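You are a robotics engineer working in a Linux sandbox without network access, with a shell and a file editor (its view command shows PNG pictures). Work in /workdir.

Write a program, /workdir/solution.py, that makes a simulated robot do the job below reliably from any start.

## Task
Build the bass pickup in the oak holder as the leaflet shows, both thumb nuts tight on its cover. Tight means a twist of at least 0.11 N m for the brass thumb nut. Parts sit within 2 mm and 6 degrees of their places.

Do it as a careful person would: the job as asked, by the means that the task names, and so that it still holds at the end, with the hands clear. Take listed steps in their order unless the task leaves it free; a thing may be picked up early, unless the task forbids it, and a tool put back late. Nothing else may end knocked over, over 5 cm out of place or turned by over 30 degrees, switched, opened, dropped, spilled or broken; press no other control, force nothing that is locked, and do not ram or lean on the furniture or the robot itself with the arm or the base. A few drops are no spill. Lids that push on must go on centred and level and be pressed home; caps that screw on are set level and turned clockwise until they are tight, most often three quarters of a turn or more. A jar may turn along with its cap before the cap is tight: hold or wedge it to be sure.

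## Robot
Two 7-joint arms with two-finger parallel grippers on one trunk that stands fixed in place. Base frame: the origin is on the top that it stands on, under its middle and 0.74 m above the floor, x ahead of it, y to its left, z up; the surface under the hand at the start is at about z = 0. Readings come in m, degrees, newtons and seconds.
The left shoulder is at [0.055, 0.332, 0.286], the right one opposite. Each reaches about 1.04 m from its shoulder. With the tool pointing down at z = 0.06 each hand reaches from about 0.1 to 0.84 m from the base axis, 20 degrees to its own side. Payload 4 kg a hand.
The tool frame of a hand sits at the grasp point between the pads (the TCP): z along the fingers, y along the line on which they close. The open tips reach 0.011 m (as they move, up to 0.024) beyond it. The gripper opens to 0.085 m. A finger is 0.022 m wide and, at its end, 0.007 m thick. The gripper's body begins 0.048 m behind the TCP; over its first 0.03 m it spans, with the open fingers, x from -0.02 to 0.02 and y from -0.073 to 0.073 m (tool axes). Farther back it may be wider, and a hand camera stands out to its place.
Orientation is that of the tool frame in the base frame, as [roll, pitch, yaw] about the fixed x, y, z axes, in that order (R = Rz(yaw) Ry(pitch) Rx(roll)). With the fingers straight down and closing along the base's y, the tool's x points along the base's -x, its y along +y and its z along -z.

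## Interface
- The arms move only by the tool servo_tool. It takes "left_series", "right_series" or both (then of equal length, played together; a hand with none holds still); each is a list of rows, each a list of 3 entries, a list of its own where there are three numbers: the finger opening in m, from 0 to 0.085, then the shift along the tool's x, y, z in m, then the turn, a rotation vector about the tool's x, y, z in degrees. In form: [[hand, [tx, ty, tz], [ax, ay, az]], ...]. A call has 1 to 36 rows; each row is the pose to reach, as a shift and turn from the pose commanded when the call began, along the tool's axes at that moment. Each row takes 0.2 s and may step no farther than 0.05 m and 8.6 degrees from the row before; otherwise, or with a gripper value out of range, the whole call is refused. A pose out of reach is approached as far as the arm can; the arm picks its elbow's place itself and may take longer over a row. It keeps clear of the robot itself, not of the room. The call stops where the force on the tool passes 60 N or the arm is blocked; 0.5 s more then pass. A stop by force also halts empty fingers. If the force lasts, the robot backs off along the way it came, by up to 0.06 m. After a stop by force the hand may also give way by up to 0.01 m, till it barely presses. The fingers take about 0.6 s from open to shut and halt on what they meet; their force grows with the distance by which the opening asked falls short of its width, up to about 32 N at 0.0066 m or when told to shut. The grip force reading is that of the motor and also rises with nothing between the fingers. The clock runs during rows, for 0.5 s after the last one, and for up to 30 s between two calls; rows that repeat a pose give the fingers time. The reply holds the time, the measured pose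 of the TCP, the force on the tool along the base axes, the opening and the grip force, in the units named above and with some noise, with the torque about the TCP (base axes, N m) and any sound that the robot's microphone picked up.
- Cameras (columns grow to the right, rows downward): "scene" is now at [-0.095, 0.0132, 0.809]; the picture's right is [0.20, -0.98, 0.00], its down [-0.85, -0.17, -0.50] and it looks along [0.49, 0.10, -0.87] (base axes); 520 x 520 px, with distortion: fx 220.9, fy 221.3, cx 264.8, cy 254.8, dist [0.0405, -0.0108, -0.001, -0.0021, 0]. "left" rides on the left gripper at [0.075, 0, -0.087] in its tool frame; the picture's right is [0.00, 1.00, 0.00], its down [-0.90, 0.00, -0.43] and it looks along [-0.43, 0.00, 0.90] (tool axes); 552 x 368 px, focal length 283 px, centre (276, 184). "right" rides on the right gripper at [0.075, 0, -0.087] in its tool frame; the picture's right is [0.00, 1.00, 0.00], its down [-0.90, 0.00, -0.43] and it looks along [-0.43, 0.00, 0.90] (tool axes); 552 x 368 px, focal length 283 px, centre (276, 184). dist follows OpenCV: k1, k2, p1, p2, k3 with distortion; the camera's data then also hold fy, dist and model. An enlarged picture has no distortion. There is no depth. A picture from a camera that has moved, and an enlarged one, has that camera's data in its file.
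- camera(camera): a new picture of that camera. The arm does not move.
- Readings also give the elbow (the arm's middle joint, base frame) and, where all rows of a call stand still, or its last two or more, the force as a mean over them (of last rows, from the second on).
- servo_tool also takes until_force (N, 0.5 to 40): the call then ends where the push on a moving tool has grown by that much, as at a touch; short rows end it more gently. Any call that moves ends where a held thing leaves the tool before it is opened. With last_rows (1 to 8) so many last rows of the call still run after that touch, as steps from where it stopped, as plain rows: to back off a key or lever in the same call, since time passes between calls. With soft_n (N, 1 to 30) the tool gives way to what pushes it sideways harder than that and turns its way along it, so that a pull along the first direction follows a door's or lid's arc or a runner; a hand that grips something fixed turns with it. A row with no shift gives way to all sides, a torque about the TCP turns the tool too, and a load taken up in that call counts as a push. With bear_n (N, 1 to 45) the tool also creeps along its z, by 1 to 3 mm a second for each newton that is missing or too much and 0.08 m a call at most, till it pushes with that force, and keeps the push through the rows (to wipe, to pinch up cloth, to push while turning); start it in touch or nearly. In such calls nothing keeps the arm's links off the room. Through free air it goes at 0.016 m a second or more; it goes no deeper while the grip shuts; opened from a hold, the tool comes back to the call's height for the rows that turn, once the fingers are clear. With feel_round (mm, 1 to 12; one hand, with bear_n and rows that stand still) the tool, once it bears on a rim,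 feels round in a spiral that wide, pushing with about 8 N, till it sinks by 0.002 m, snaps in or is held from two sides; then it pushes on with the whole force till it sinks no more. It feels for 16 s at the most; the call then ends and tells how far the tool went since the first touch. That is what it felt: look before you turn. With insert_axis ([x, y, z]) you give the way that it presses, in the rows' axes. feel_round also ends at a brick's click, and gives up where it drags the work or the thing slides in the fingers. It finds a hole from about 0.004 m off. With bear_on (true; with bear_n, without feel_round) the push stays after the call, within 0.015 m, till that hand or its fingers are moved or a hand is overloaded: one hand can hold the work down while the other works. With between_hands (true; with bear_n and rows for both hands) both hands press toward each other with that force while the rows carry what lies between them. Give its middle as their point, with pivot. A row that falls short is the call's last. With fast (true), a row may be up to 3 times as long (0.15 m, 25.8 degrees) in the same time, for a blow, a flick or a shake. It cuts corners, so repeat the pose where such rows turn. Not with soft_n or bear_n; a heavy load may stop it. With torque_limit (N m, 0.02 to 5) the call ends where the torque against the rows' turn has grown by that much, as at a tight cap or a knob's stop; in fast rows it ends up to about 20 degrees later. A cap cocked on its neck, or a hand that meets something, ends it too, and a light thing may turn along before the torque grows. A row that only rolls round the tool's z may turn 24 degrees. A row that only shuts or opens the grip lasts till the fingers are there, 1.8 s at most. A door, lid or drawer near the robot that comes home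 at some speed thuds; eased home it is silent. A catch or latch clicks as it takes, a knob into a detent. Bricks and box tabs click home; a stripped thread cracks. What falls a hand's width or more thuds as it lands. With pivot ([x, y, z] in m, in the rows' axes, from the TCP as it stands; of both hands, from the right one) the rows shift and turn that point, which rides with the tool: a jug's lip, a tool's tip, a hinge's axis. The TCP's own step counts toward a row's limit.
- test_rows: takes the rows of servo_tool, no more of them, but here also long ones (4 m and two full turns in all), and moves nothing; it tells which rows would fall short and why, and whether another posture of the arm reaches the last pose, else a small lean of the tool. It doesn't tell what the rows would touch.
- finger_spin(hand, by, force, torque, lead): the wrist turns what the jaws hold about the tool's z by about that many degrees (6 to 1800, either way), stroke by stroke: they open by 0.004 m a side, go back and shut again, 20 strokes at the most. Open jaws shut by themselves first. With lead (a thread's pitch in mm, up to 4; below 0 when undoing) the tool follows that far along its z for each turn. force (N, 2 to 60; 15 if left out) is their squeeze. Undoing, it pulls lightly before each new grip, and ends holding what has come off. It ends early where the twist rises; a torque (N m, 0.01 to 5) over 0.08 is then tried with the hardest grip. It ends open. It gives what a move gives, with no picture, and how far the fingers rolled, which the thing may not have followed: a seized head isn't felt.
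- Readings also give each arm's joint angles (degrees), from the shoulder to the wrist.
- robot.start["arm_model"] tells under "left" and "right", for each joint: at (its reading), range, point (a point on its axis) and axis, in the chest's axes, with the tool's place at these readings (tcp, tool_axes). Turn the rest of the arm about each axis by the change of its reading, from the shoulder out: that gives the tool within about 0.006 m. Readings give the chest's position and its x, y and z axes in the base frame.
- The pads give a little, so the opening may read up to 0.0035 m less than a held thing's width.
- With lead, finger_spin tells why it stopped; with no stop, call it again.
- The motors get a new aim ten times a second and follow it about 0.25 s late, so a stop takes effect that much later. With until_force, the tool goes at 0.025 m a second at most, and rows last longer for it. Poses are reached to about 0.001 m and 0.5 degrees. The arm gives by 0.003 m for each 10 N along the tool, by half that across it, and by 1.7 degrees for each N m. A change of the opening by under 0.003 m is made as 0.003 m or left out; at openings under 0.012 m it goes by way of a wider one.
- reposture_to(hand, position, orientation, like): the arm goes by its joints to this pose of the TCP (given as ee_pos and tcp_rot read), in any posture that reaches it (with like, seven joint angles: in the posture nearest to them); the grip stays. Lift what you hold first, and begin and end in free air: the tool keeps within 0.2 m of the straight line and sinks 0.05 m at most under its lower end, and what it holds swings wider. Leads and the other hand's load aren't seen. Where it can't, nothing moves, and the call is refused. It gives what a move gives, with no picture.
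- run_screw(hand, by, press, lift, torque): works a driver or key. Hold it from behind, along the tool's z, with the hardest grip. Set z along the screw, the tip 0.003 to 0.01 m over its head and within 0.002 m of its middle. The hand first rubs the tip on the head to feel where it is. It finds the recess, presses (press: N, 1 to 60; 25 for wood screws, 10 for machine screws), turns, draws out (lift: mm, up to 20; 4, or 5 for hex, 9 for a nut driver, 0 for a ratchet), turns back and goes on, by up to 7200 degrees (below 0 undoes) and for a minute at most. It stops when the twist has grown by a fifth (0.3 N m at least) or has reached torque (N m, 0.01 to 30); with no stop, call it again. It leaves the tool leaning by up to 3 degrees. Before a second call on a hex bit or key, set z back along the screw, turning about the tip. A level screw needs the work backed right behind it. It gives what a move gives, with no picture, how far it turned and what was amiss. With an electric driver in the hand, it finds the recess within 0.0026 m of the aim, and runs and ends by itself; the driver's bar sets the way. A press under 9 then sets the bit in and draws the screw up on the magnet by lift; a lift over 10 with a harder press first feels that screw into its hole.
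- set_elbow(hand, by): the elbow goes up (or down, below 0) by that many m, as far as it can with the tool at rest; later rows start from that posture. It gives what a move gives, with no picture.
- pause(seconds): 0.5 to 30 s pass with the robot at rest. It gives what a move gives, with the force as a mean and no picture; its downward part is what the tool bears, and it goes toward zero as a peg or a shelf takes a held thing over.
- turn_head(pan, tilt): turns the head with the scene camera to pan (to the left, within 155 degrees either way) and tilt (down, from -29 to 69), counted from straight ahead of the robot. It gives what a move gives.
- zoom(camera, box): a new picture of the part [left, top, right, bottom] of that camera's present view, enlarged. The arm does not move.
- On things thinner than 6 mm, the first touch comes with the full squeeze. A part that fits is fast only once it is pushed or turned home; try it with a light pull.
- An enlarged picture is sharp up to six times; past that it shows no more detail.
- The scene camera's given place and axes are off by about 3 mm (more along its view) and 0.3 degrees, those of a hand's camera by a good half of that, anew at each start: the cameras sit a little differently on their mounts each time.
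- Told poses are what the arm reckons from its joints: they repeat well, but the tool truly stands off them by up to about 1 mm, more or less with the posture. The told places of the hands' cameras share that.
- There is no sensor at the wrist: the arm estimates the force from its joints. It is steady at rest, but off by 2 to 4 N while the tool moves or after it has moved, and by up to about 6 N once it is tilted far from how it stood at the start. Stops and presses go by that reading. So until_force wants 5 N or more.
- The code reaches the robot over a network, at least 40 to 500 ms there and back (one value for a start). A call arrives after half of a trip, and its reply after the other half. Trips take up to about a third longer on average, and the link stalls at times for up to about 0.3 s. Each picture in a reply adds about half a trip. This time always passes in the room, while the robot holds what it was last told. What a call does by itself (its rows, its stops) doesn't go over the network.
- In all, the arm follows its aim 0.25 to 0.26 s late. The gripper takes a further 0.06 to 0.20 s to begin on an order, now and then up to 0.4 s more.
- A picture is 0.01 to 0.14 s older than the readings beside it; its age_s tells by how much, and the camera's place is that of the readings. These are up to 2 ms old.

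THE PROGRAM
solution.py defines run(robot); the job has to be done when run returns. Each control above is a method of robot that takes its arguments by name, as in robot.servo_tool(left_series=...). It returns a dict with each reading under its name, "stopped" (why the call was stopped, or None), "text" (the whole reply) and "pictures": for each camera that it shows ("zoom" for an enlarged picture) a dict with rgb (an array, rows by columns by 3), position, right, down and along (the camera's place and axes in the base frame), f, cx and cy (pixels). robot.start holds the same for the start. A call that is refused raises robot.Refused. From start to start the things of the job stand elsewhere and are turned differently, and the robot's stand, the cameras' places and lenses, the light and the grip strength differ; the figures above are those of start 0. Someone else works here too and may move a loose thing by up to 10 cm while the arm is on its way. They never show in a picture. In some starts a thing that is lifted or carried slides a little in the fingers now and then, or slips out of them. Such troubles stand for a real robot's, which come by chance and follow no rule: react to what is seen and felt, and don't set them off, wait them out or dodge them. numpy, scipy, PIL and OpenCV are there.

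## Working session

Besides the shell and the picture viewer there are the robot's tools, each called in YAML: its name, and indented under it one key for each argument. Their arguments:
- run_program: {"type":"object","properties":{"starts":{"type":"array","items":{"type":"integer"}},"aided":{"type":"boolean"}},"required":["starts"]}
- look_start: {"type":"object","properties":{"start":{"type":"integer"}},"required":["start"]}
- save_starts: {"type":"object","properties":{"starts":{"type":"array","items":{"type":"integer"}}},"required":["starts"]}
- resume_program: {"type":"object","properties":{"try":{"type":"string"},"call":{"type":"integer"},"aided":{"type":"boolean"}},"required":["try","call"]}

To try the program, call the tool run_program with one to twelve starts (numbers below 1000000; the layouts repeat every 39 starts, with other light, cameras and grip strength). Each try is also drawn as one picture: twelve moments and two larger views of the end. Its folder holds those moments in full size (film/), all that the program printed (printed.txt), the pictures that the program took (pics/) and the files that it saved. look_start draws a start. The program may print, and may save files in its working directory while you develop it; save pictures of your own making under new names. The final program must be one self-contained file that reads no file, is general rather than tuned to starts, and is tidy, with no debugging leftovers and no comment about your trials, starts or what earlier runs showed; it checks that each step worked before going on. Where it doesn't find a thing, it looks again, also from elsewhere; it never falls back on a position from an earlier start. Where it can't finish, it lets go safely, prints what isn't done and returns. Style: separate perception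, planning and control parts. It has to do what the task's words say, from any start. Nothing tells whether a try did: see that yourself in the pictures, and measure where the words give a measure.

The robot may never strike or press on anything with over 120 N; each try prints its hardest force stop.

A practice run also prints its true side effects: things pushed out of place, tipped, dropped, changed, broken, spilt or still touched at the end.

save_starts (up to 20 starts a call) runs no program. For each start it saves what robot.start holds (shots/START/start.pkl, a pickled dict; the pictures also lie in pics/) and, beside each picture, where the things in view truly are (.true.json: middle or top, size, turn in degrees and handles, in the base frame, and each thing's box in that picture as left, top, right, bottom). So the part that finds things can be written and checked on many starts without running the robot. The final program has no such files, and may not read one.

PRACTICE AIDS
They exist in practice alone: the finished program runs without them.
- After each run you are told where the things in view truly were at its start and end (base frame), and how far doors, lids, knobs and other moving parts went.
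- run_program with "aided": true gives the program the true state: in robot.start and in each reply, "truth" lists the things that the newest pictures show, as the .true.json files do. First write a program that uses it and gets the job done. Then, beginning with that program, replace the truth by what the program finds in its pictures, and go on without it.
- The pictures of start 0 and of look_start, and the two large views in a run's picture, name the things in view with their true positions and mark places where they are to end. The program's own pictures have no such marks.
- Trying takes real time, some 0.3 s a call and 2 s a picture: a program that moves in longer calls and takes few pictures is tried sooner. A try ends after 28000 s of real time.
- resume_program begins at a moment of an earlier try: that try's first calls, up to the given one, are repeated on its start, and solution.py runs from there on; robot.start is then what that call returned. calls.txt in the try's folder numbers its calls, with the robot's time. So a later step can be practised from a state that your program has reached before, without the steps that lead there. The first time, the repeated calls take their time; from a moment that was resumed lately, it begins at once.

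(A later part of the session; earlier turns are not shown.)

```bash
cd /workdir && ls src dev | head -80 && wc -l src/*.py && cat src/41_planner.py
```

```text
dev:
base.py
build.sh
calls.py
drops.py
ed.py
evalfind.py
exp.py
foot.py
gleamfeat.py
gleamset.py
gleamshow.py
hops.py
insp.py
insp2.py
kin.py
layouts.pkl
layouts.py
lg.sh
lib.py
load.py
lost.py
lying.py
lyset.pkl
lyset.py
lyshow.py
map.py
meas.py
near.py
polebad.py
poleev.py
polefeat.py
poleset.py
reachmap.py
rec.py
refine.py
refine0.py
regev.py
regsum.py
resume.py
seemiss.py
seen.py
sheet.py
show.py
slips.py
spins.py
src_021
src_024
src_034
stats.py
stops.py
survey0.py
t1.py
t2.py
t_survey.py
trace.py
why.py
x1.py
x2.py

src:
10_geometry.py
20_drawings.py
30_perception.py
31_finding.py
40_kinematics.py
41_planner.py
50_control.py
60_job.py
   189 src/10_geometry.py
   216 src/20_drawings.py
   230 src/30_perception.py
   413 src/31_finding.py
   274 src/40_kinematics.py
   440 src/41_planner.py
   123 src/50_control.py
   403 src/60_job.py
  2288 total
# ======================================================================================
# Planning: grasps, places and viewpoints
# ======================================================================================

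CLUTTER_TOP = 60.0  # nothing in the work area is taller than this
HOVER = 72.0  # the height of the lowest point of the hand and its load between moves
GRIP_HEIGHT = {PLATE: 0.8, MAGNET: 3.0, COIL: 7.5, POLE: 9.0, COVER: 9.0, NUT: 4.0}  # fingertips over the underside
CARRY_WEIGHTS = np.array([1, 1, 1, 1, 0.7, 0.7, 0.3])  # how much each joint counts in the length of a carry
NUT_GRIP = Thing(NUT, shift(z=finger_reach(NUT.width) + GRIP_HEIGHT[NUT]) @ DOWN)
STROKE = 140.0  # how far the hand rolls at a time on a nut; a longer stroke would swing the elbow out
RELEASE = 4.0  # how much wider than a part the fingers open to let it go


@dataclass
class Move:
    """A tool pose to which an arm comes down, from the posture q, with its fingers so far apart."""
    tool: np.ndarray
    gap: float
    cost: float
    held: Thing = None  # the part in the tool frame, when the fingers are shut
    laden: bool = False  # whether the hand comes with the part or for it
    hover: float = HOVER
    stroke: np.ndarray = None  # the shift by which the shut fingers then draw a part over the bench
    slant: tuple = (0, 0)  # how far the way up from there runs level for each millimetre that it rises
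    arm: Arm = None
    q: np.ndarray = None

    def above(self, height):
        return raised(self.tool, height, self.slant)


def wrapped(gap, held=None):
    """The balls round the hand and what it holds."""
    if held is None:
        return hand_balls(gap)
    corners = held.corners()
    return np.vstack([hand_balls(gap), np.c_[np.vstack([corners, (corners[:4] + corners[4:]) / 2]), np.zeros(12)]])


def lowest(tool, balls):
    return (apply(tool, balls[:, :3])[:, 2] - balls[:, 3]).min()


def hand_height(tool, gap, held):
    """The height of the lowest point of the hand and its load, be the fingers nearly shut or wide open."""
    return min(lowest(tool, wrapped(min(gap, 30), held)), lowest(tool, hand_balls(WIDE_OPEN)))


def hand_room(tools, gaps, solids, heights=(0, 6, 14, 26, 44)):
    """The least distance between the hand and the solids on the way down to each of the tool poses."""
    tools, gaps = np.array(tools), np.broadcast_to(gaps, len(tools))
    near = [solids[i] for i in np.flatnonzero(distances(tools[:, :3, 3], solids).min(0) < 230)]
    room = np.full(len(tools), 99.0)
    for gap in np.unique(gaps) if near else ():
        balls, chosen = hand_balls(gap), tools[gaps == gap]
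        centres = balls[:, :3] @ chosen[:, :3, :3].swapaxes(1, 2) + chosen[:, None, :3, 3]
        room[gaps == gap] = np.min([(distances(centres + [0, 0, height], near).min(2) - 1.1 * balls[:, 3]).min(1)
                                    for height in heights], 0)
    return room


def grasp_pose(thing, tip, tilt, skew=0.0):
    """The tool pose that has the fingertips at a point, and the thing as it is held once the pads have squared it up.
    They close along its y axis, unless it is on its edge."""
    azimuth = heading(thing.pose) if thing.on_edge else heading(thing.pose @ turn(z=90)) - 90
    square = shift(*tip) @ turn(z=azimuth) @ DOWN
    to_tool = turn(y=tilt) @ shift(z=-finger_reach(thing.breadth))
    held = thing.moved(inverse(square @ to_tool))
    if thing.shape is POLE and held.pose[2, 2] > 0:  # either end may be its top
        held.pose = held.pose @ shift(z=thing.shape.height) @ turn(y=180)
    return square @ turn(z=skew) @ to_tool, held


def lying_grasps(thing, awkward):
    """Grasps of a round thing on its side. The hand leans so far toward its top that it can then stand the thing up,
    with the pads and the camera just clear of the bench. The awkward ones only get it out of a tight place."""
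    shape = thing.shape
    level_spin = np.degrees(np.arctan2(thing.pose[2, 1], thing.pose[2, 0]))
    ways = [(0, offset, -1.5) for offset in about(8, 4)] if awkward else []
    for tilt in (0, -25, 25) if awkward else (52, -38):
        sine, cosine = abs(turn(y=tilt)[0, [2, 0]])
        offset = 0 if awkward else np.sign(tilt) * (shape.height / 2 + 0.3 - 11 * cosine)
        ways.append((tilt, offset, 0.7 + 11 * sine - shape.width / 2))
    for spin, (tilt, offset, height) in itertools.product((0, 180), ways):
        frame = thing.pose @ turn(z=level_spin + spin)
        tip = thing.middle + offset * np.cross(frame[:3, 1], (0, 0, 1)) + [0, 0, height]
        tool, held = grasp_pose(Thing(shape, frame), tip, tilt)
        if awkward or held.pose[2, 2] < 0:
            yield awkward * (abs(offset) / 4 + height + 4), shape.width, tool, held


def standing_grasps(thing, awkward):
    """Grasps of a thing on its underside or its edge. The awkward ones take a round thing with the edges of the pads,
    and a long one with the pads at an angle to its sides. One on its head is taken so that it can be turned over."""
    shape = thing.shape
    tall = shape.width if thing.on_edge else shape.height
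    overturn = thing.upside_down and not awkward
    if shape.round:
        ways = itertools.product(range(0, 360, 15), (-6, 6) if awkward else [0], [0])
    elif overturn:
        ways = itertools.product((0, 180), (-40, -32), [0])
    elif shape is COVER and thing.on_edge:  # it is hollow but for its ends
        ways = itertools.product((0, 180), (-52, 52), [0])
    else:
        ways = itertools.product((0, 180), about(0.38 * min(shape.length, 104), 13 if awkward else 8),
                                 (-40, -20, 20, 40) if awkward else [0])
    tilts = [-42] if overturn else [0, -10, 10, -20, 20, -30, 30, -42, 42]
    for (spin, offset, skew), tilt in itertools.product(ways, tilts):
        frame = thing.pose @ turn(z=spin)
        height = max(GRIP_HEIGHT[shape], 0.6 + 11 * np.sin(np.radians(abs(tilt))), thing.on_edge * min(tall - 10, 22))
        tip = thing.middle + offset * frame[:3, 0] + [0, 0, height - tall / 2]
        span = thing.breadth / np.cos(np.radians(skew)) + 22 * np.tan(np.radians(abs(skew)))
        yield abs(tilt) / 5 + abs(offset) / 8 + abs(skew) / 5, span, *grasp_pose(Thing(shape, frame), tip, tilt, skew)


def low_grasps(thing, others):
    """Grasps of a small upright thing by a hand that nearly lies down. It gets in beside its own arm's foot."""
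    tip, gap = thing.middle + [0, 0, 10.5 - thing.shape.height / 2], thing.breadth + 5
    for azimuth, swerve in itertools.product(range(0, 360, 4), (0, -14, 14)):
        tool, held = grasp_pose(Thing(thing.shape, thing.pose @ turn(z=azimuth)), tip, 57)
        move = Move(tool, gap, 18 + abs(swerve) / 10, held, slant=tuple(turn(z=swerve)[:2, :2] @ -tool[:2, 2]))
        path = [move.above(height) for height in (0, 4, 8, 14, 26, 44)]
        if hand_room(path, gap, others + thing.solids + ARM_FEET, [0]).min() > 0.3:
            yield move


class Planner:
    def __init__(self, arms):
        self.arms = arms
        self.bench = None

    def other(self, arm):
        return self.arms[1 - self.arms.index(arm)]

    def fixtures(self, arm):
        if self.bench:
            return self.bench.fixtures
        centres, radii = arm.balls(arm.q, hand_balls(arm.gap))  # the bench has not been seen yet
        left = max(440, (centres[:, 1] + radii).max() + 10)
        return HEAD_POST + ROOM + [layer(100), block((-FAR, FAR), (left, FAR), (-FAR, FAR))] + [
            block((x, FAR), (-FAR, FAR), (-FAR, top)) for x, top in ((130, 210), (470, 290), (640, FAR))]

    def route(self, arm, q, held):
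        """Postures that take an arm to q with what it holds, or None. At work, the other arm is always at rest."""
        other = self.other(arm)
        balls = wrapped(held.breadth, held) if held else wrapped(WIDE_OPEN)
        solids = self.fixtures(arm) + [layer(CLUTTER_TOP)]
        return Space(arm, balls, solids, other, REST if self.bench else other.q, bool(held)).route(arm.q, q)

    def low_space(self, arm, move):
        """The space of an arm whose fingers are down among the parts."""
        balls, solids = hand_balls(move.gap), self.bench.fixtures + [layer(0)]
        return Space(arm, balls[balls[:, 3] > 12], solids, self.other(arm), REST, tight=any(move.slant))

    def postures(self, arm, move):
        """The postures from which an arm can make a move, and their costs. The other arm is taken to be at rest."""
        above = move.above(max(0, move.hover - hand_height(move.tool, move.gap, move.held)))
        present, reached = arm.kinematics.converge(arm.q[None], above)
        q = np.vstack([arm.kinematics.postures(above), present[reached & (abs(present - arm.q).max() < 20)]])
        if len(q):
            balls = wrapped(move.held.breadth, move.held) if move.laden else wrapped(WIDE_OPEN)
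            space = Space(arm, balls, self.bench.fixtures + [layer(CLUTTER_TOP - 8)], self.other(arm), REST)
            q = q[space.clearance(q) > 0]
        if not len(q):
            return q, np.zeros(0)
        _, room, slack = self.low_space(arm, move).descents(q, above, move.tool)
        costs = (move.cost + np.maximum(0, 25 - room) / 5 + np.maximum(0, 20 - slack) / 5
                 + np.maximum(0, 10 - abs(q[:, [1, 5]])).sum(1) / 8)
        able = (room > 0) & (slack > JOINT_SLACK)
        return q[able], costs[able]

    def options(self, arm, moves, onward=None):
        """The moves that the arm can make, each in its best posture, the more promising ones first.
        With onward, a function that gives the postures and costs of the move to follow, these count too."""
        for move in sorted(moves, key=lambda move: move.cost + angle_between(arm.tool, move.tool) / 90):
            later, later_costs = onward(move) if onward else (arm.q[None], np.zeros(1))
            q, costs = self.postures(arm, move) if len(later) else ([], None)
            if len(q):
                carry = norm((q[:, None] - later) * CARRY_WEIGHTS)
                if onward or move.laden:
                    costs = costs + np.where(carry < 150, carry / 45 + later_costs, np.inf).min(1)
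                costs = costs + norm(q - arm.q) / 90
                if costs.min() < np.inf:
                    yield replace(move, cost=costs.min(), arm=arm, q=q[costs.argmin()])

    def best(self, arm, moves, onward=None):
        """The cheapest of the first few moves that the arm can make."""
        options = sorted(itertools.islice(self.options(arm, moves, onward), 4), key=lambda move: move.cost)
        return next((move for move in options if self.route(arm, move.q, move.held if move.laden else None)), None)

    def grasps(self, thing, awkward=False):
        """The grasps of a loose thing that leave room for the hand."""
        lying = thing.shape.round and thing.lean > 37
        costs, spans, tools, helds = zip(*(lying_grasps if lying else standing_grasps)(thing, awkward))
        others = solids_of(other for other in self.bench.things if other is not thing) + self.bench.fixtures
        shut = hand_room(tools, thing.breadth, others, [0])
        gaps = np.minimum(np.add.outer([16, 9, 5], spans), WIDE_OPEN)
        rooms = np.array([np.minimum(shut, hand_room(tools, gap, others + thing.solids)) for gap in gaps])
        penalties = np.where(rooms > 0.3, np.maximum(0, 4 - rooms) * 1.5 + [[0], [1], [3]], np.inf)
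        troubles = self.bench.troubles(thing)  # after a grasp has failed, others get their chance
        penalties += 3 * min(troubles, 3) * np.random.default_rng(troubles).random(len(tools))
        moves = [Move(tools[i], gaps[k, i], costs[i] + penalties[k, i], helds[i])
                 for i, k in enumerate(penalties.argmin(0)) if penalties[k, i] < np.inf]
        return moves + list(low_grasps(thing, others) if awkward and thing.shape.round and not lying else ())

    def release_height(self, tool, seat):
        """How far above this tool pose the fingers have to stay to be clear of the pickup."""
        heights = np.arange(0, 16, 0.5)
        solids = solids_of(self.bench.built)
        room = hand_room([raised(tool, height) for height in heights], seat.shape.width + 1, solids, [0])
        return heights[room < -0.5].max(initial=-0.5) + 0.5

    def placings(self, held, seat, spare=0.0):
        """The moves that bring a part, as it is held, to its seat. With spare, they allow for its sliding a little."""
        lean = np.degrees(np.arccos(np.clip(-held.pose[2, 2], -1, 1)))
        if held.shape is not seat.shape or lean > 24 or abs(held.pose[1, 2]) > 0.08:
            return []
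        if seat.shape is NUT and (lean > 5 or abs(held.middle[0]) > 2.5):
            return []
        tools = [self.bench.target(seat) @ turn(z=spin) @ inverse(held.pose) for spin in (0, 180)]
        others = solids_of(self.bench.loose + [self.bench.pole_block])
        return [Move(tool, seat.shape.width + RELEASE, lean / 4, held, True) for tool in tools
                if self.release_height(tool, seat) <= seat.drop * (1 - spare)
                and hand_room([tool], seat.shape.width + RELEASE, others)[0] > 0]

    def seating(self, held, seat, tool):
        """Of the two tool poses that bring a held part to its seat, the one nearer to that given."""
        tools = [self.bench.target(seat) @ turn(z=spin) @ inverse(held.pose) for spin in (0, 180)]
        return min(tools, key=lambda other: angle_between(tool, other))

    def screwing(self, seat, arms):
        """A move that brings open fingers round the nut at a seat, at the middle of a stroke.
        A rolling hand takes the arm toward its smallest joint angles, so it starts from those."""
        nut = self.bench.target(seat)
        moves = [Move(nut @ turn(z=spin) @ inverse(NUT_GRIP.pose), NUT.width + 10, 0) for spin in range(0, 360, 20)]
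        options = [replace(move, cost=cost + norm(q) / 10 + 6 * change, arm=arm, q=q) for change, arm in enumerate(arms)
                   for move in moves for q, cost in zip(*self.postures(arm, move))]
        for margin, move in itertools.product((10, 0), sorted(options, key=lambda move: move.cost)):
            if all(self.can_go_on(move, move.tool @ turn(z=side * STROKE / 2), margin) for side in SIDES):
                return move
        return None

    def can_go_on(self, move, end, margin=0.0):
        """Whether the arm can take the tool from the end of a move straight on to another pose."""
        q = move.arm.kinematics.converge(move.q[None], move.tool, 5)[0]
        _, room, slack = self.low_space(move.arm, move).descents(q, move.tool, end)
        return room[0] > margin and slack[0] > JOINT_SLACK

    def onward(self, arm, seat):
        """A function that gives, for a grasp, the postures in which the arm easily seats the part, and their costs."""
        known = {}

        def postures(grasp):
            key = (grasp.held.pose.round() + 0.0).tobytes()
            if key not in known:
                found = [self.postures(arm, move) for move in self.placings(grasp.held, seat, spare=0.15)]
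                q, costs = (np.concatenate(part) for part in zip((np.zeros((0, 7)), []), *found))
                known[key] = q[costs < 7.5], costs[costs < 7.5]
            return known[key]
        return postures

    def choose(self, things, arms, seat=None, awkward=False):
        """The best grasp of any of the things, and that thing; with a seat, one that takes it straight there."""
        grasps = [(thing, self.grasps(thing, awkward)) for thing in things if arms and not self.burden(thing)
                  and (not seat or thing.shape is seat.shape and not (thing.askew or thing.on_edge))]
        grasps.sort(key=lambda pair: (min((move.cost for move in pair[1]), default=0) // 2,
                                      apart(pair[0].pose, self.bench.frame)))
        choices = []
        for change, arm in enumerate(arms):
            onward = seat and self.onward(arm, seat)
            for thing, moves in grasps:
                move = self.best(arm, moves, onward)
                if move and move.cost < 6:
                    return thing, move
                choices += [(move.cost + 3 * change, thing, move)] if move else []
        return min(choices, key=lambda choice: choice[0])[1:] if choices else None

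    def builders(self, arms):
        """The arms that reach the holder with ease."""
        return [arm for arm in arms if 265 < norm(self.bench.frame[:2, 3] - arm.kinematics.shoulder[:2]) < 650]

    def fetching(self, things, seat, arms):
        """The thing to go for next and the move: a grasp that takes it straight to its seat if there is one,
        else any grasp, else a stroke that draws it into the open. That also gets its turn where grasps keep failing."""
        builders = self.builders(arms)
        stubborn = [thing for thing in things if self.bench.troubles(thing) % 4 == 3 or thing.on_studs]
        return (self.dragging(stubborn, arms) or self.choose(things, arms, seat) or self.choose(things, builders)
                or self.choose(things, [arm for arm in arms if arm not in builders])
                or self.choose(things, arms, awkward=True) or self.dragging(things, arms) or (None, None))

    def adapted(self, move, before, thing):
        """The move that was planned for a thing, if that is nearly where it was expected and the hand nearly fits."""
        tool = shift(*(thing.middle - before.middle)[:2]) @ move.tool
        others = solids_of(other for other in self.bench.things if other is not thing)
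        near = distances(thing.outline(), before.solids).min(1).max() < 3
        return replace(move, tool=tool) if near and hand_room([tool], move.gap, others)[0] > -1.5 else None

    def strokes(self, thing):
        """Shifts that bring a thing into more open ground without running it into anything fixed, the best first."""
        bench = self.bench
        fixed = solids_of(bench.built + [bench.pole_block]) + bench.fixtures + ARM_FEET
        loose = solids_of(other for other in bench.loose if other is not thing) + [layer(-FAR / 2)]
        outline, rolls = thing.outline(), thing.shape.round and thing.lean > 45

        def ease(stroke):
            path = outline + np.linspace(0, stroke, 7)[:, None]
            room = distances(path, fixed).min((1, 2))
            if room[1:].min() < np.clip(room[0] - 1, -0.3, 2) or not bench.within(thing.middle + stroke[None])[0]:
                return -np.inf
            middle = thing.middle + stroke + [0, 0, 50]
            sideways = abs(np.cross(stroke, thing.pose[:3, 2])[2])
            return (min(distances(middle, bench.fixtures).min(), 120) + min(distances(middle, ARM_FEET).min(), 220)
                    + 4 * min(room[-1], 20) + 3 * min(distances(path[1:], loose).min(), 5)
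                    - max(norm(middle - bench.frame[:3, 3]), 200) / 2 - rolls * sideways)

        strokes = [turn(z=angle)[:3, 0] * length for angle in range(0, 360, 20) for length in (35, 70)]
        eases = np.array([ease(stroke) for stroke in strokes])
        return [strokes[k] for k in np.argsort(-eases) if eases[k] > ease(np.zeros(3))]

    def presses(self, thing, others):
        """Moves that set the lowest edge of the shut fingertips on the top of a thing."""
        top = max(solid.corners()[:, 2].max() for solid in thing.solids if min(solid.half[:2]) > 3)
        tips = grid((-11, 11), (-7, 7), [finger_reach(0)])
        leans = [(0, 0), *itertools.product((20, 35, 48), (0, 90, 180, 270))]
        offsets, moves = about(0.42 * thing.shape.length, 18), []
        for offset, azimuth, (tilt, spin) in itertools.product(offsets, range(0, 360, 15), leans):
            x, y, _ = thing.middle + offset * thing.pose[:3, 0]
            tool = shift(x, y, top) @ turn(z=azimuth) @ DOWN @ turn(y=tilt) @ turn(z=spin)
            heights = apply(tool, tips)[:, 2]
            edge = tips[heights < heights.min() + 0.1].mean(0)
            moves.append(Move(tool @ shift(*-edge), 0, (abs(offset) + tilt + spin % 180 / 3) / 10))
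        tools = [move.tool for move in moves]
        rooms = np.minimum(hand_room(tools, 0, others), hand_room(tools, 0, thing.solids, [2]))
        return [move for move, room in zip(moves, rooms) if room > 0]

    @staticmethod
    def rightings(plate, others):
        """Moves that bring the shut fingers beside the raised edge of a plate on its studs, and strokes to roll it."""
        outward = unit(plate.pose[:3, 2] * [1, 1, 0])
        edge = apply(plate.pose, [0, np.sign(plate.pose[2, 1]) * PLATE.width / 2, 0])
        tips = [edge + 22 * outward + offset * plate.pose[:3, 0] for offset in about(24, 24)]
        tools = [shift(*tip) @ turn(z=azimuth) @ DOWN @ shift(z=-finger_reach(0))
                 for tip in tips for azimuth in range(0, 360, 30)]
        rooms = hand_room([raised(tool, -26) for tool in tools], 0, others + plate.solids)
        return [Move(tool, 0, 0) for tool, room in zip(tools, rooms) if room > 0], [[0, 0, 28] - 75 * outward]

    def dragging(self, things, arms):
        """A thing, and a move that presses on its top and draws it into the open, or one that rolls it over."""
        for thing in itertools.filterfalse(self.burden, things):
            others = solids_of(other for other in self.bench.things if other is not thing) + self.bench.fixtures
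            if thing.on_studs:
                presses, strokes = self.rightings(thing, others)
            else:
                presses, strokes = self.presses(thing, others), self.strokes(thing)
            moves = [move for arm in arms for move in itertools.islice(self.options(arm, presses), 20)]
            for stroke, move in itertools.product(strokes, sorted(moves, key=lambda move: move.cost)):
                end = shift(*stroke) @ move.tool
                if self.can_go_on(move, end) and hand_room([end], 0, others) > 0:
                    return thing, replace(move, stroke=stroke)
        return None

    def burden(self, thing):
        """The loose things that rest on this one."""
        return [other for other in self.bench.loose if other is not thing and other.bottom > thing.bottom + 2.5
                and distances(other.middle * [1, 1, 0] + [0, 0, thing.bottom + 2], thing.solids).min() < 1]

    def neighbours(self, thing):
        """The loose things that may be in the way of taking this one, nearest first."""
        gaps = {other: distances(other.corners(), thing.solids).min()
                for other in self.bench.loose if other is not thing}
        return self.burden(thing) or sorted((other for other in gaps if gaps[other] < 35), key=gaps.get)

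    def free_spots(self, arm):
        """Spots on the bench that have room for the held part, well apart, the handiest first."""
        bench, reach = self.bench, arm.held.shape.length / 2
        spots = bench.cells[bench.doubt < 0.3] * [1, 1, 0]
        room = distances(spots + [0, 0, 2], solids_of(bench.things)).min(1) - reach
        open_air = distances(spots + [0, 0, 50], bench.fixtures).min(1)
        spans = np.array([norm(spots[:, :2] - a.kinematics.shoulder[:2]) for a in self.arms])
        builders = [[a in self.builders(self.arms)] for a in self.arms]
        handy = (builders & (spans > 280) & (spans < 660)).any(0) & (spans > 200).all(0)
        costs = (norm(spots - arm.tool[:3, 3]) / 150 + np.maximum(0, 40 - room) / 5 + np.maximum(0, 130 - open_air) / 12
                 + 20 * ~handy + np.maximum(0, abs(spans[self.arms.index(arm)] - 480) - 170) / 25)
        costs += 10 * (norm(spots[:, None] - np.reshape(bench.failures, (-1, 3))) < 60).sum(1)
        costs[(room < 4) | (open_air < reach + 15)] = np.inf
        while np.isfinite(costs).any():
            spot = spots[costs.argmin()]
            yield spot
            costs[norm(spots - spot) < 45] = np.inf

    def leavings(self, arm, spot, attitude):
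        """The moves that leave the held part on a spot and in an attitude, turned about the vertical in any way."""
        held, gap = arm.held, arm.held.breadth + 12
        balls = np.vstack([hand_balls(held.breadth), hand_balls(gap)])
        tools = [shift(*spot) @ turn(z=spin) @ attitude @ inverse(held.pose) for spin in range(0, 360, 30)]
        tools = [raised(tool, max(0, 0.3 - lowest(tool, balls))) for tool in tools
                 if tool[2, 2] < (-0.5 if tool[2, 3] < 95 else -0.15)]
        rooms = hand_room(tools, gap, solids_of(self.bench.things)) if tools else []
        return [Move(tool, gap, 0, held, True) for tool, room in zip(tools, rooms) if room > 3]

    def setting_down(self, arm):
        """A move that leaves the held part, upright if it can be, where it is easily taken to its seat or stood up.
        A long part that is held on its edge or its head is leaned so far that it settles the right way up."""
        held, spare = arm.held, None
        seat = next((seat for seat in self.bench.seats if seat.pose is None), None)
        seat = seat if seat and seat.shape is held.shape else None
        upright, *others = attitudes(held.shape)
        if not held.shape.round:
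            others.insert(0, resting(held.shape, turn(y=-60) if held.pose[2, 2] > 0.5 else turn(x=45)))
        for attitude in [upright] + [rest @ turn(z=spin) for rest in others for spin in (0, 180)]:
            lying = held.shape.round and attitude is not upright
            for spot in itertools.islice(self.free_spots(arm), 14):
                moves = self.leavings(arm, spot, attitude)
                handy = [move for move in moves if not lying or self.choose([held.moved(move.tool)], self.arms)]
                move = self.best(arm, handy)
                if move and (lying or self.choose([held.moved(move.tool)], self.arms, seat)):
                    return move
                spare = spare or self.best(arm, moves)
            if spare:
                self.bench.failures.append(held.moved(spare.tool).middle)
                return spare
        return None

    @staticmethod
    def straight_down(arm):
        """The move that leaves the held part right under the hand."""
        tool = raised(arm.aim, -arm.held.moved(arm.aim).bottom)
        return Move(tool, arm.gap + RELEASE + 2, 0, arm=arm, q=arm.q)

    def viewpoint(self, point, distance, arms, azimuths=range(0, 360, 30), slants=(-15, 10, -38, 35)):
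        """A move that puts a hand's camera at a distance from a point on the bench, with a clear line of sight."""
        moves = []
        for azimuth, slant in itertools.product(azimuths, slants):
            camera = shift(*point) @ turn(z=azimuth) @ DOWN @ turn(y=slant) @ turn(z=90) @ shift(z=-distance)
            if distances(np.linspace(camera[:3, 3], point, 12)[:-1], self.bench.fixtures).min() > 5:
                tool = camera @ turn(x=-8) @ inverse(CAMERA_MOUNT)
                moves.append(Move(tool, WIDE_OPEN, abs(slant + 15) / 12, hover=0))
        return next(filter(None, (self.best(arm, moves) for arm in arms)), None)
```

```bash
cd /workdir && cat src/40_kinematics.py && cat dev/foot.py
```

```text
# ======================================================================================
# Planning: kinematics, clearance and routes
# ======================================================================================


class Kinematics:
    """One arm, described standing straight up with all joints at zero."""

    def __init__(self, model, chest):
        self.limits = np.array(model['range'], float)
        self.points = apply(chest, np.multiply(model['point'], 1000))
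        self.axes = unit(np.array(model['axis'])) @ chest[:3, :3].T
        tool = shift(*np.multiply(model['tcp'], 1000))
        tool[:3, :3] = Rotation.from_matrix(np.transpose(model['tool_axes'])).as_matrix()
        links = self.links(-np.array(model['at']))
        self.points, self.axes = self.joints(links)
        self.tool = links[-1] @ chest @ tool
        self.shoulder = np.r_[self.points[0, :2], self.points[1, 2]]

    def links(self, q):
        """How each link is moved from the upright arm, for joint angles (..., 7)."""
        angle = np.radians(q)[..., None, None]
        cross = np.cross(np.eye(3), self.axes[:, None])
        spin = np.eye(3) + np.sin(angle) * cross + (1 - np.cos(angle)) * (cross @ cross)
        links = np.zeros(np.shape(q) + (4, 4))
        links[..., :3, :3] = spin
        links[..., :3, 3] = self.points - (spin @ self.points[..., None])[..., 0]
        links[..., 3, 3] = 1
        for i in range(1, 7):
            links[..., i, :, :] = links[..., i - 1, :, :] @ links[..., i, :, :]
        return links

    def joints(self, links):
        spin = links[..., :3, :3]
        return (spin @ self.points[..., None])[..., 0] + links[..., :3, 3], (spin @ self.axes[..., None])[..., 0]

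    def forward(self, q):
        return self.links(q)[..., -1, :, :] @ self.tool

    def slack(self, q):
        """Degrees left to the nearest joint limit or to a stretched elbow."""
        low = self.limits[:, 0] + [0, 0, 0, 15, 0, 0, 0]
        return np.minimum(q - low, self.limits[:, 1] - q).min(-1)

    def converge(self, q, target, rounds=3):
        """The postures nearest to q (n, 7) with the tool at the target, and which of them got there."""
        for left in range(rounds, -1, -1):
            links = self.links(q)
            tool = links[:, -1] @ self.tool
            twist = Rotation.from_matrix(target[..., :3, :3] @ tool[:, :3, :3].swapaxes(1, 2)).as_rotvec()
            error = np.c_[target[..., :3, 3] - tool[:, :3, 3], 300 * twist]
            if not left:
                return q, norm(error) < 0.5
            points, axes = self.joints(links)
            jacobian = np.concatenate([np.cross(axes, tool[:, None, :3, 3] - points), 300 * axes], 2)
            gram = jacobian.swapaxes(1, 2) @ jacobian + 4 * np.eye(6)
            q = q + np.degrees(jacobian @ np.linalg.solve(gram, error[..., None]))[..., 0]

    def postures(self, target):
        """Postures that reach the target, with the elbow at steps round its circle."""
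        upper, fore = np.diff(self.points[[1, 3, 5], 2])
        span = target[:3, 3] - (self.tool[2, 3] - self.points[5, 2]) * target[:3, 2] - self.shoulder
        length = norm(span)
        if not 220 < length < upper + fore - 5:
            return np.zeros((0, 7))
        along = (upper ** 2 - fore ** 2 + length ** 2) / (2 * length)
        side = unit(np.cross([0, 0, 1], span))
        swivel = np.radians(np.arange(-60, 61, 10))[:, None]
        elbow = along * span / length + np.sqrt(upper ** 2 - along ** 2) * (
            np.cos(swivel) * np.cross(span / length, side) + np.sin(swivel) * side)
        first, second = unit(elbow), unit(span - elbow)
        hinge = unit(np.cross(first, second))
        bend = np.degrees(np.arccos((first * second).sum(1)))

        def frames(axis):
            return np.stack([np.cross(hinge, axis), hinge, axis], 2)

        def both_ways(m):
            angles = np.degrees([np.arctan2(m[:, 1, 2], m[:, 0, 2]), np.arccos(m[:, 2, 2].clip(-1, 1)),
                                 np.arctan2(m[:, 2, 1], -m[:, 2, 0])]).T
            return angles, angles * [1, -1, 1] + [180, 0, 180]

        wrist = frames(second).swapaxes(1, 2) @ target[:3, :3] @ self.tool[:3, :3].T
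        q = np.vstack([np.c_[a, bend, b] for a in both_ways(frames(first)) for b in both_ways(wrist)])
        q = wrap(q * np.sign(self.axes.sum(1)))
        q = q[(self.slack(q) > 0) & (abs(q[:, [2, 4]]).max(1) < 110)]  # leaves out twisted shoulders and wrists
        if not len(q):
            return q
        q, reached = self.converge(q, target)
        return q[reached & (self.slack(q) > JOINT_SLACK)]


DOWN = turn(x=180)
JOINT_SLACK = 3.0
REST = np.array([0.0, -20, 0, 62, 0, 30, 0])
LEVERS = np.array([800, 900, 550, 600, 320, 330, 110]) * np.pi / 180  # sweep of the arm per degree of a joint

# Balls that wrap the arm: joints before it, height above the shoulder, offset outward, radius.
ARM_BALLS = np.array([
    (0, -255, 0, 50), (0, -205, 0, 50), (0, -155, 0, 50), (1, -110, 0, 52), (1, -60, -12, 56), (1, 0, -28, 55),
    (2, 0, 32, 55), (2, 60, 24, 54), (2, 120, 12, 52), (2, 180, 10, 52), (3, 240, 10, 54), (3, 300, 12, 54),
    (3, 360, 24, 54), (3, 421, 32, 55), (4, 421, -24, 55), (4, 480, -14, 52), (4, 540, 0, 44), (4, 590, 0, 42),
    (4, 640, 0, 42), (5, 690, 12, 42), (5, 735, 16, 44), (6, 735, -16, 44), (6, 780, -12, 42), (6, 830, 0, 40)])


class Arm:
    """What the planner knows of an arm: its shape, its posture and what it holds."""

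    def __init__(self, name, model, chest):
        self.name = name
        self.kinematics = Kinematics(model, chest)
        self.side = np.sign(self.kinematics.shoulder[1])
        self.q = np.array(model['at'], float)
        self.tool = self.aim = self.kinematics.forward(self.q)
        self.gap = self.asked_gap = WIDE_OPEN
        self.held = None  # a thing, with its pose in the tool frame
        self.camera = CAMERA_MOUNT

    def grips(self, held):
        """Whether the fingers stand as far apart as they do on this thing; one that leaned is held by its corners."""
        return held.breadth - 2.5 < self.gap < max(held.breadth, np.ptp(held.outline()[:, 1])) + 2.5

    def balls(self, q, hand):
        """Centres (..., n, 3) and radii of the arm's balls, followed by those of the hand."""
        links = self.kinematics.links(q)
        frames = np.concatenate([np.broadcast_to(np.eye(4), links[..., :1, :, :].shape), links], -3)
        frames = frames[..., ARM_BALLS[:, 0], :3, :]
        upright = self.kinematics.shoulder + np.c_[0 * ARM_BALLS[:, 1], self.side * ARM_BALLS[:, 2], ARM_BALLS[:, 1]]
        arm = (frames[..., :3] @ upright[..., None])[..., 0] + frames[..., 3]
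        tool = links[..., -1, :, :] @ self.kinematics.tool
        placed = hand[:, :3] @ tool[..., :3, :3].swapaxes(-1, -2) + tool[..., None, :3, 3]
        return np.concatenate([arm, placed], -2), np.r_[ARM_BALLS[:, 3], hand[:, 3]]


class Space:
    """The room in which one arm, with given balls at its hand, can move while the other stands still.
    A laden hand has to stay low and point down, so that a part that slips does not fall far.
    In a tight place the hand may come nearer to its own arm, almost as near as the robot lets it."""

    def __init__(self, arm, hand, solids, other, other_q, laden=False, tight=False):
        self.arm, self.hand, self.solids, self.laden = arm, hand, solids, laden
        self.own_margin = 6 if tight else 14
        self.kinematics = arm.kinematics
        centres, radii = other.balls(other_q, hand_balls(WIDE_OPEN))
        self.other = centres[radii > 12], radii[radii > 12]
        self.moving = np.r_[ARM_BALLS[:, 0] > 1, np.ones(len(hand), bool)]
        self.outer = np.r_[ARM_BALLS[:, 1] > 600, np.ones(len(hand), bool)]
        self.inner = np.r_[ARM_BALLS[:, 1] < 200, np.zeros(len(hand), bool)]

    def clearance(self, q):
        return self.gaps(q).min(1)

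    def gaps(self, q):
        """For postures (n, 7): the room beyond the safety margins to each solid, to the arm itself,
        to the other arm and to the edge of the elbow-up postures, which are those that the robot keeps to."""
        centres, radii = self.arm.balls(q, self.hand)
        centres = centres.astype('f4')
        padded = radii * 1.15

        def between(chosen, others, other_radii):
            a = centres[:, chosen]
            squares = (a ** 2).sum(-1)[..., None] + (others ** 2).sum(-1)[..., None, :]
            squares -= 2 * a @ others.swapaxes(-1, -2)
            return (np.sqrt(np.maximum(squares, 0)) - padded[chosen, None] - other_radii).min((1, 2))

        room = (distances(centres[:, self.moving], self.solids) - padded[self.moving, None]).min(1)
        own = between(self.outer, centres[:, self.inner], radii[self.inner] + self.own_margin)
        other = between(self.moving & (radii > 6), self.other[0].astype('f4'), self.other[1] + 15)
        shoulder, elbow, wrist = (centres[:, np.flatnonzero(ARM_BALLS[:, 1] == z)].mean(1) for z in (0, 421, 735))
        line = unit(wrist - shoulder)
        outward = unit(np.cross(line, np.cross(elbow - shoulder, line)))
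        upward = outward[:, 2] / np.hypot(line[:, 0], line[:, 1])
        gaps = np.c_[room, own, other, 400 * (upward - np.cos(np.radians(62))), elbow[:, 0] + 130]
        if self.laden:
            tool = self.kinematics.forward(q)
            gaps = np.c_[gaps, 200 - tool[:, 2, 3], -200 * (tool[:, 2, 2] + 0.5)]
        return gaps

    def descents(self, q, start, end):
        """Follows the straight line from start to end from the postures q, as the servo would.
        Gives the postures at the end and the least clearance and joint slack on the way."""
        steps = int(max(norm(end[:3, 3] - start[:3, 3]) / 30, angle_between(start, end) / 15)) + 1
        room, slack = self.clearance(q), self.kinematics.slack(q)
        for share in np.arange(1, steps + 1) / steps:
            q, reached = self.kinematics.converge(q, between_poses(start, end, share), 2)
            room = np.where(reached, np.minimum(room, self.clearance(q)), -np.inf)
            slack = np.minimum(slack, self.kinematics.slack(q))
        return q, room, slack

    def free(self, a, b, least):
        shares = np.linspace(0, 1, int(abs(b - a) @ LEVERS / 18) + 2)[:, None]
        return all((self.gaps(a + part * (b - a)) >= least).all() for part in (shares[::6], shares))

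    def level_route(self, a, b, least, depth=3):
        """A direct route, propped up by postures at the height of its ends wherever it would sag."""
        if self.free(a, b, least):
            return [b]
        if not depth:
            return None
        start, middle, end = self.kinematics.forward(np.array([a, (a + b) / 2, b]))
        prop = raised(middle, max(0, (start[2, 3] + end[2, 3]) / 2 - middle[2, 3]) + 12)
        (q,), (reached,) = self.kinematics.converge((a + b)[None] / 2, prop, 5)
        if not reached or self.kinematics.slack(q) < JOINT_SLACK or (self.gaps(q[None]) < least).any():
            return None
        first = self.level_route(a, q, least, depth - 1)
        second = first and self.level_route(q, b, least, depth - 1)
        return second and first + second

    def searched_route(self, a, b, least):
        """A route found by growing random trees from both ends, then shortened."""
        chance = np.random.default_rng(0)
        low, high = self.kinematics.limits.T + np.array([[20], [-8]])
        trees = [([a], [-1]), ([b], [-1])]

        def grow(tree, goal, steps):
            nodes, parents = tree
            at = int(norm((np.array(nodes) - goal) * LEVERS).argmin())
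            for _ in range(steps):
                way = goal - nodes[at]
                share = min(1.0, 250 / max(norm(way * LEVERS), 1e-6))
                if not self.free(nodes[at], nodes[at] + share * way, least):
                    break
                nodes.append(nodes[at] + share * way)
                parents.append(at)
                at = len(nodes) - 1
                if share == 1:
                    return at, True
            return at, False

        def branch(tree, at):
            return [] if at < 0 else branch(tree, tree[1][at]) + [tree[0][at]]

        for attempt in range(150 if self.laden else 1500):
            one, other = trees[attempt % 2], trees[1 - attempt % 2]
            goal = chance.normal(a + chance.random() * (b - a), chance.uniform(15, 70) / (1 + self.laden))
            if self.laden:
                tool = self.kinematics.forward(goal)
                goal = self.kinematics.converge(goal[None], raised(levelled(tool), 150) @ DOWN)[0][0]
            tip, _ = grow(one, goal.clip(low, high), 3)
            meeting, met = grow(other, one[0][tip], 30)
            if met:
                path = branch(one, tip) + branch(other, meeting)[-2::-1]
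                return self.shortened(path[::-1] if attempt % 2 else path, least, chance)[1:]
        return None

    def shortened(self, path, least, chance):
        for _ in range(60):
            if len(path) < 3:
                break
            i, j = np.sort(chance.choice(len(path) - 1, 2, replace=False))
            a, b = (path[k] + chance.random() * (path[k + 1] - path[k]) for k in (i, j))
            if self.free(a, b, least):
                path = path[:i + 1] + [a, b] + path[j + 1:]
        kept = [0]
        while kept[-1] < len(path) - 1:
            kept.append(next(j for j in range(len(path) - 1, kept[-1], -1)
                             if j == kept[-1] + 1 or self.free(path[kept[-1]], path[j], least)))
        return [path[i] for i in kept]

    def hops(self, a, b):
        """Splits a move until the tool stays near a straight line, so that the robot takes it as it is."""
        places = self.kinematics.forward(np.linspace(a, b, 13))[:, :3, 3]
        bulge = norm(places - np.linspace(places[0], places[-1], 13)).max()
        if bulge < 130 and places[:, 2].min() > places[[0, -1], 2].min() - 30 and abs(b - a).max() < 170:
            return [b]
        return self.hops(a, (a + b) / 2) + self.hops((a + b) / 2, b)

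    def route(self, a, b):
        """Postures that lead from a to b in joint-straight hops, or None."""
        least = np.minimum(0, self.gaps(np.array([a, b])).min(0) - 0.5)
        path = self.level_route(a, b, least) or self.searched_route(a, b, least)
        return path and [q for start, end in zip([a] + path, path) for q in self.hops(start, end)]


exec(open('/workdir/dev/lib.py').read())
import multiprocessing as mp
R=Run('035_74');B=R.bench(309);A=arms(R.calls[0][2]);P=Planner([A['right'],A['left']]);P.bench=B
for a in A.values(): a.q=REST.copy();a.tool=a.kinematics.forward(REST)
arm=A['left'];seat=[s for s in B.seats if s.pose is None][0];rest=[t for t in B.loose if t.shape is not POLE]
def one(a):
    x,y,lie=a;t=Thing(POLE,shift(x,y)@turn(z=lie)@attitudes(POLE)[1] if lie>=0 else shift(x,y));B.loose=rest+[t];t0=time.process_time()
    m=P.fetching([t],seat,[arm,A['right']])[1]
    return '%s %.0fs '%(a,time.process_time()-t0)+('-' if not m else '%s tilt %.0f c%.0f %s %s'%(m.arm.name,np.degrees(np.arccos(-m.tool[2,2])),m.cost,'grasp %s'%np.round(m.slant,1) if m.stroke is None else m.stroke[:2].round(),m.q.round()))
for r in mp.Pool(2).map(one,eval(sys.argv[1]),1): print(r)
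```

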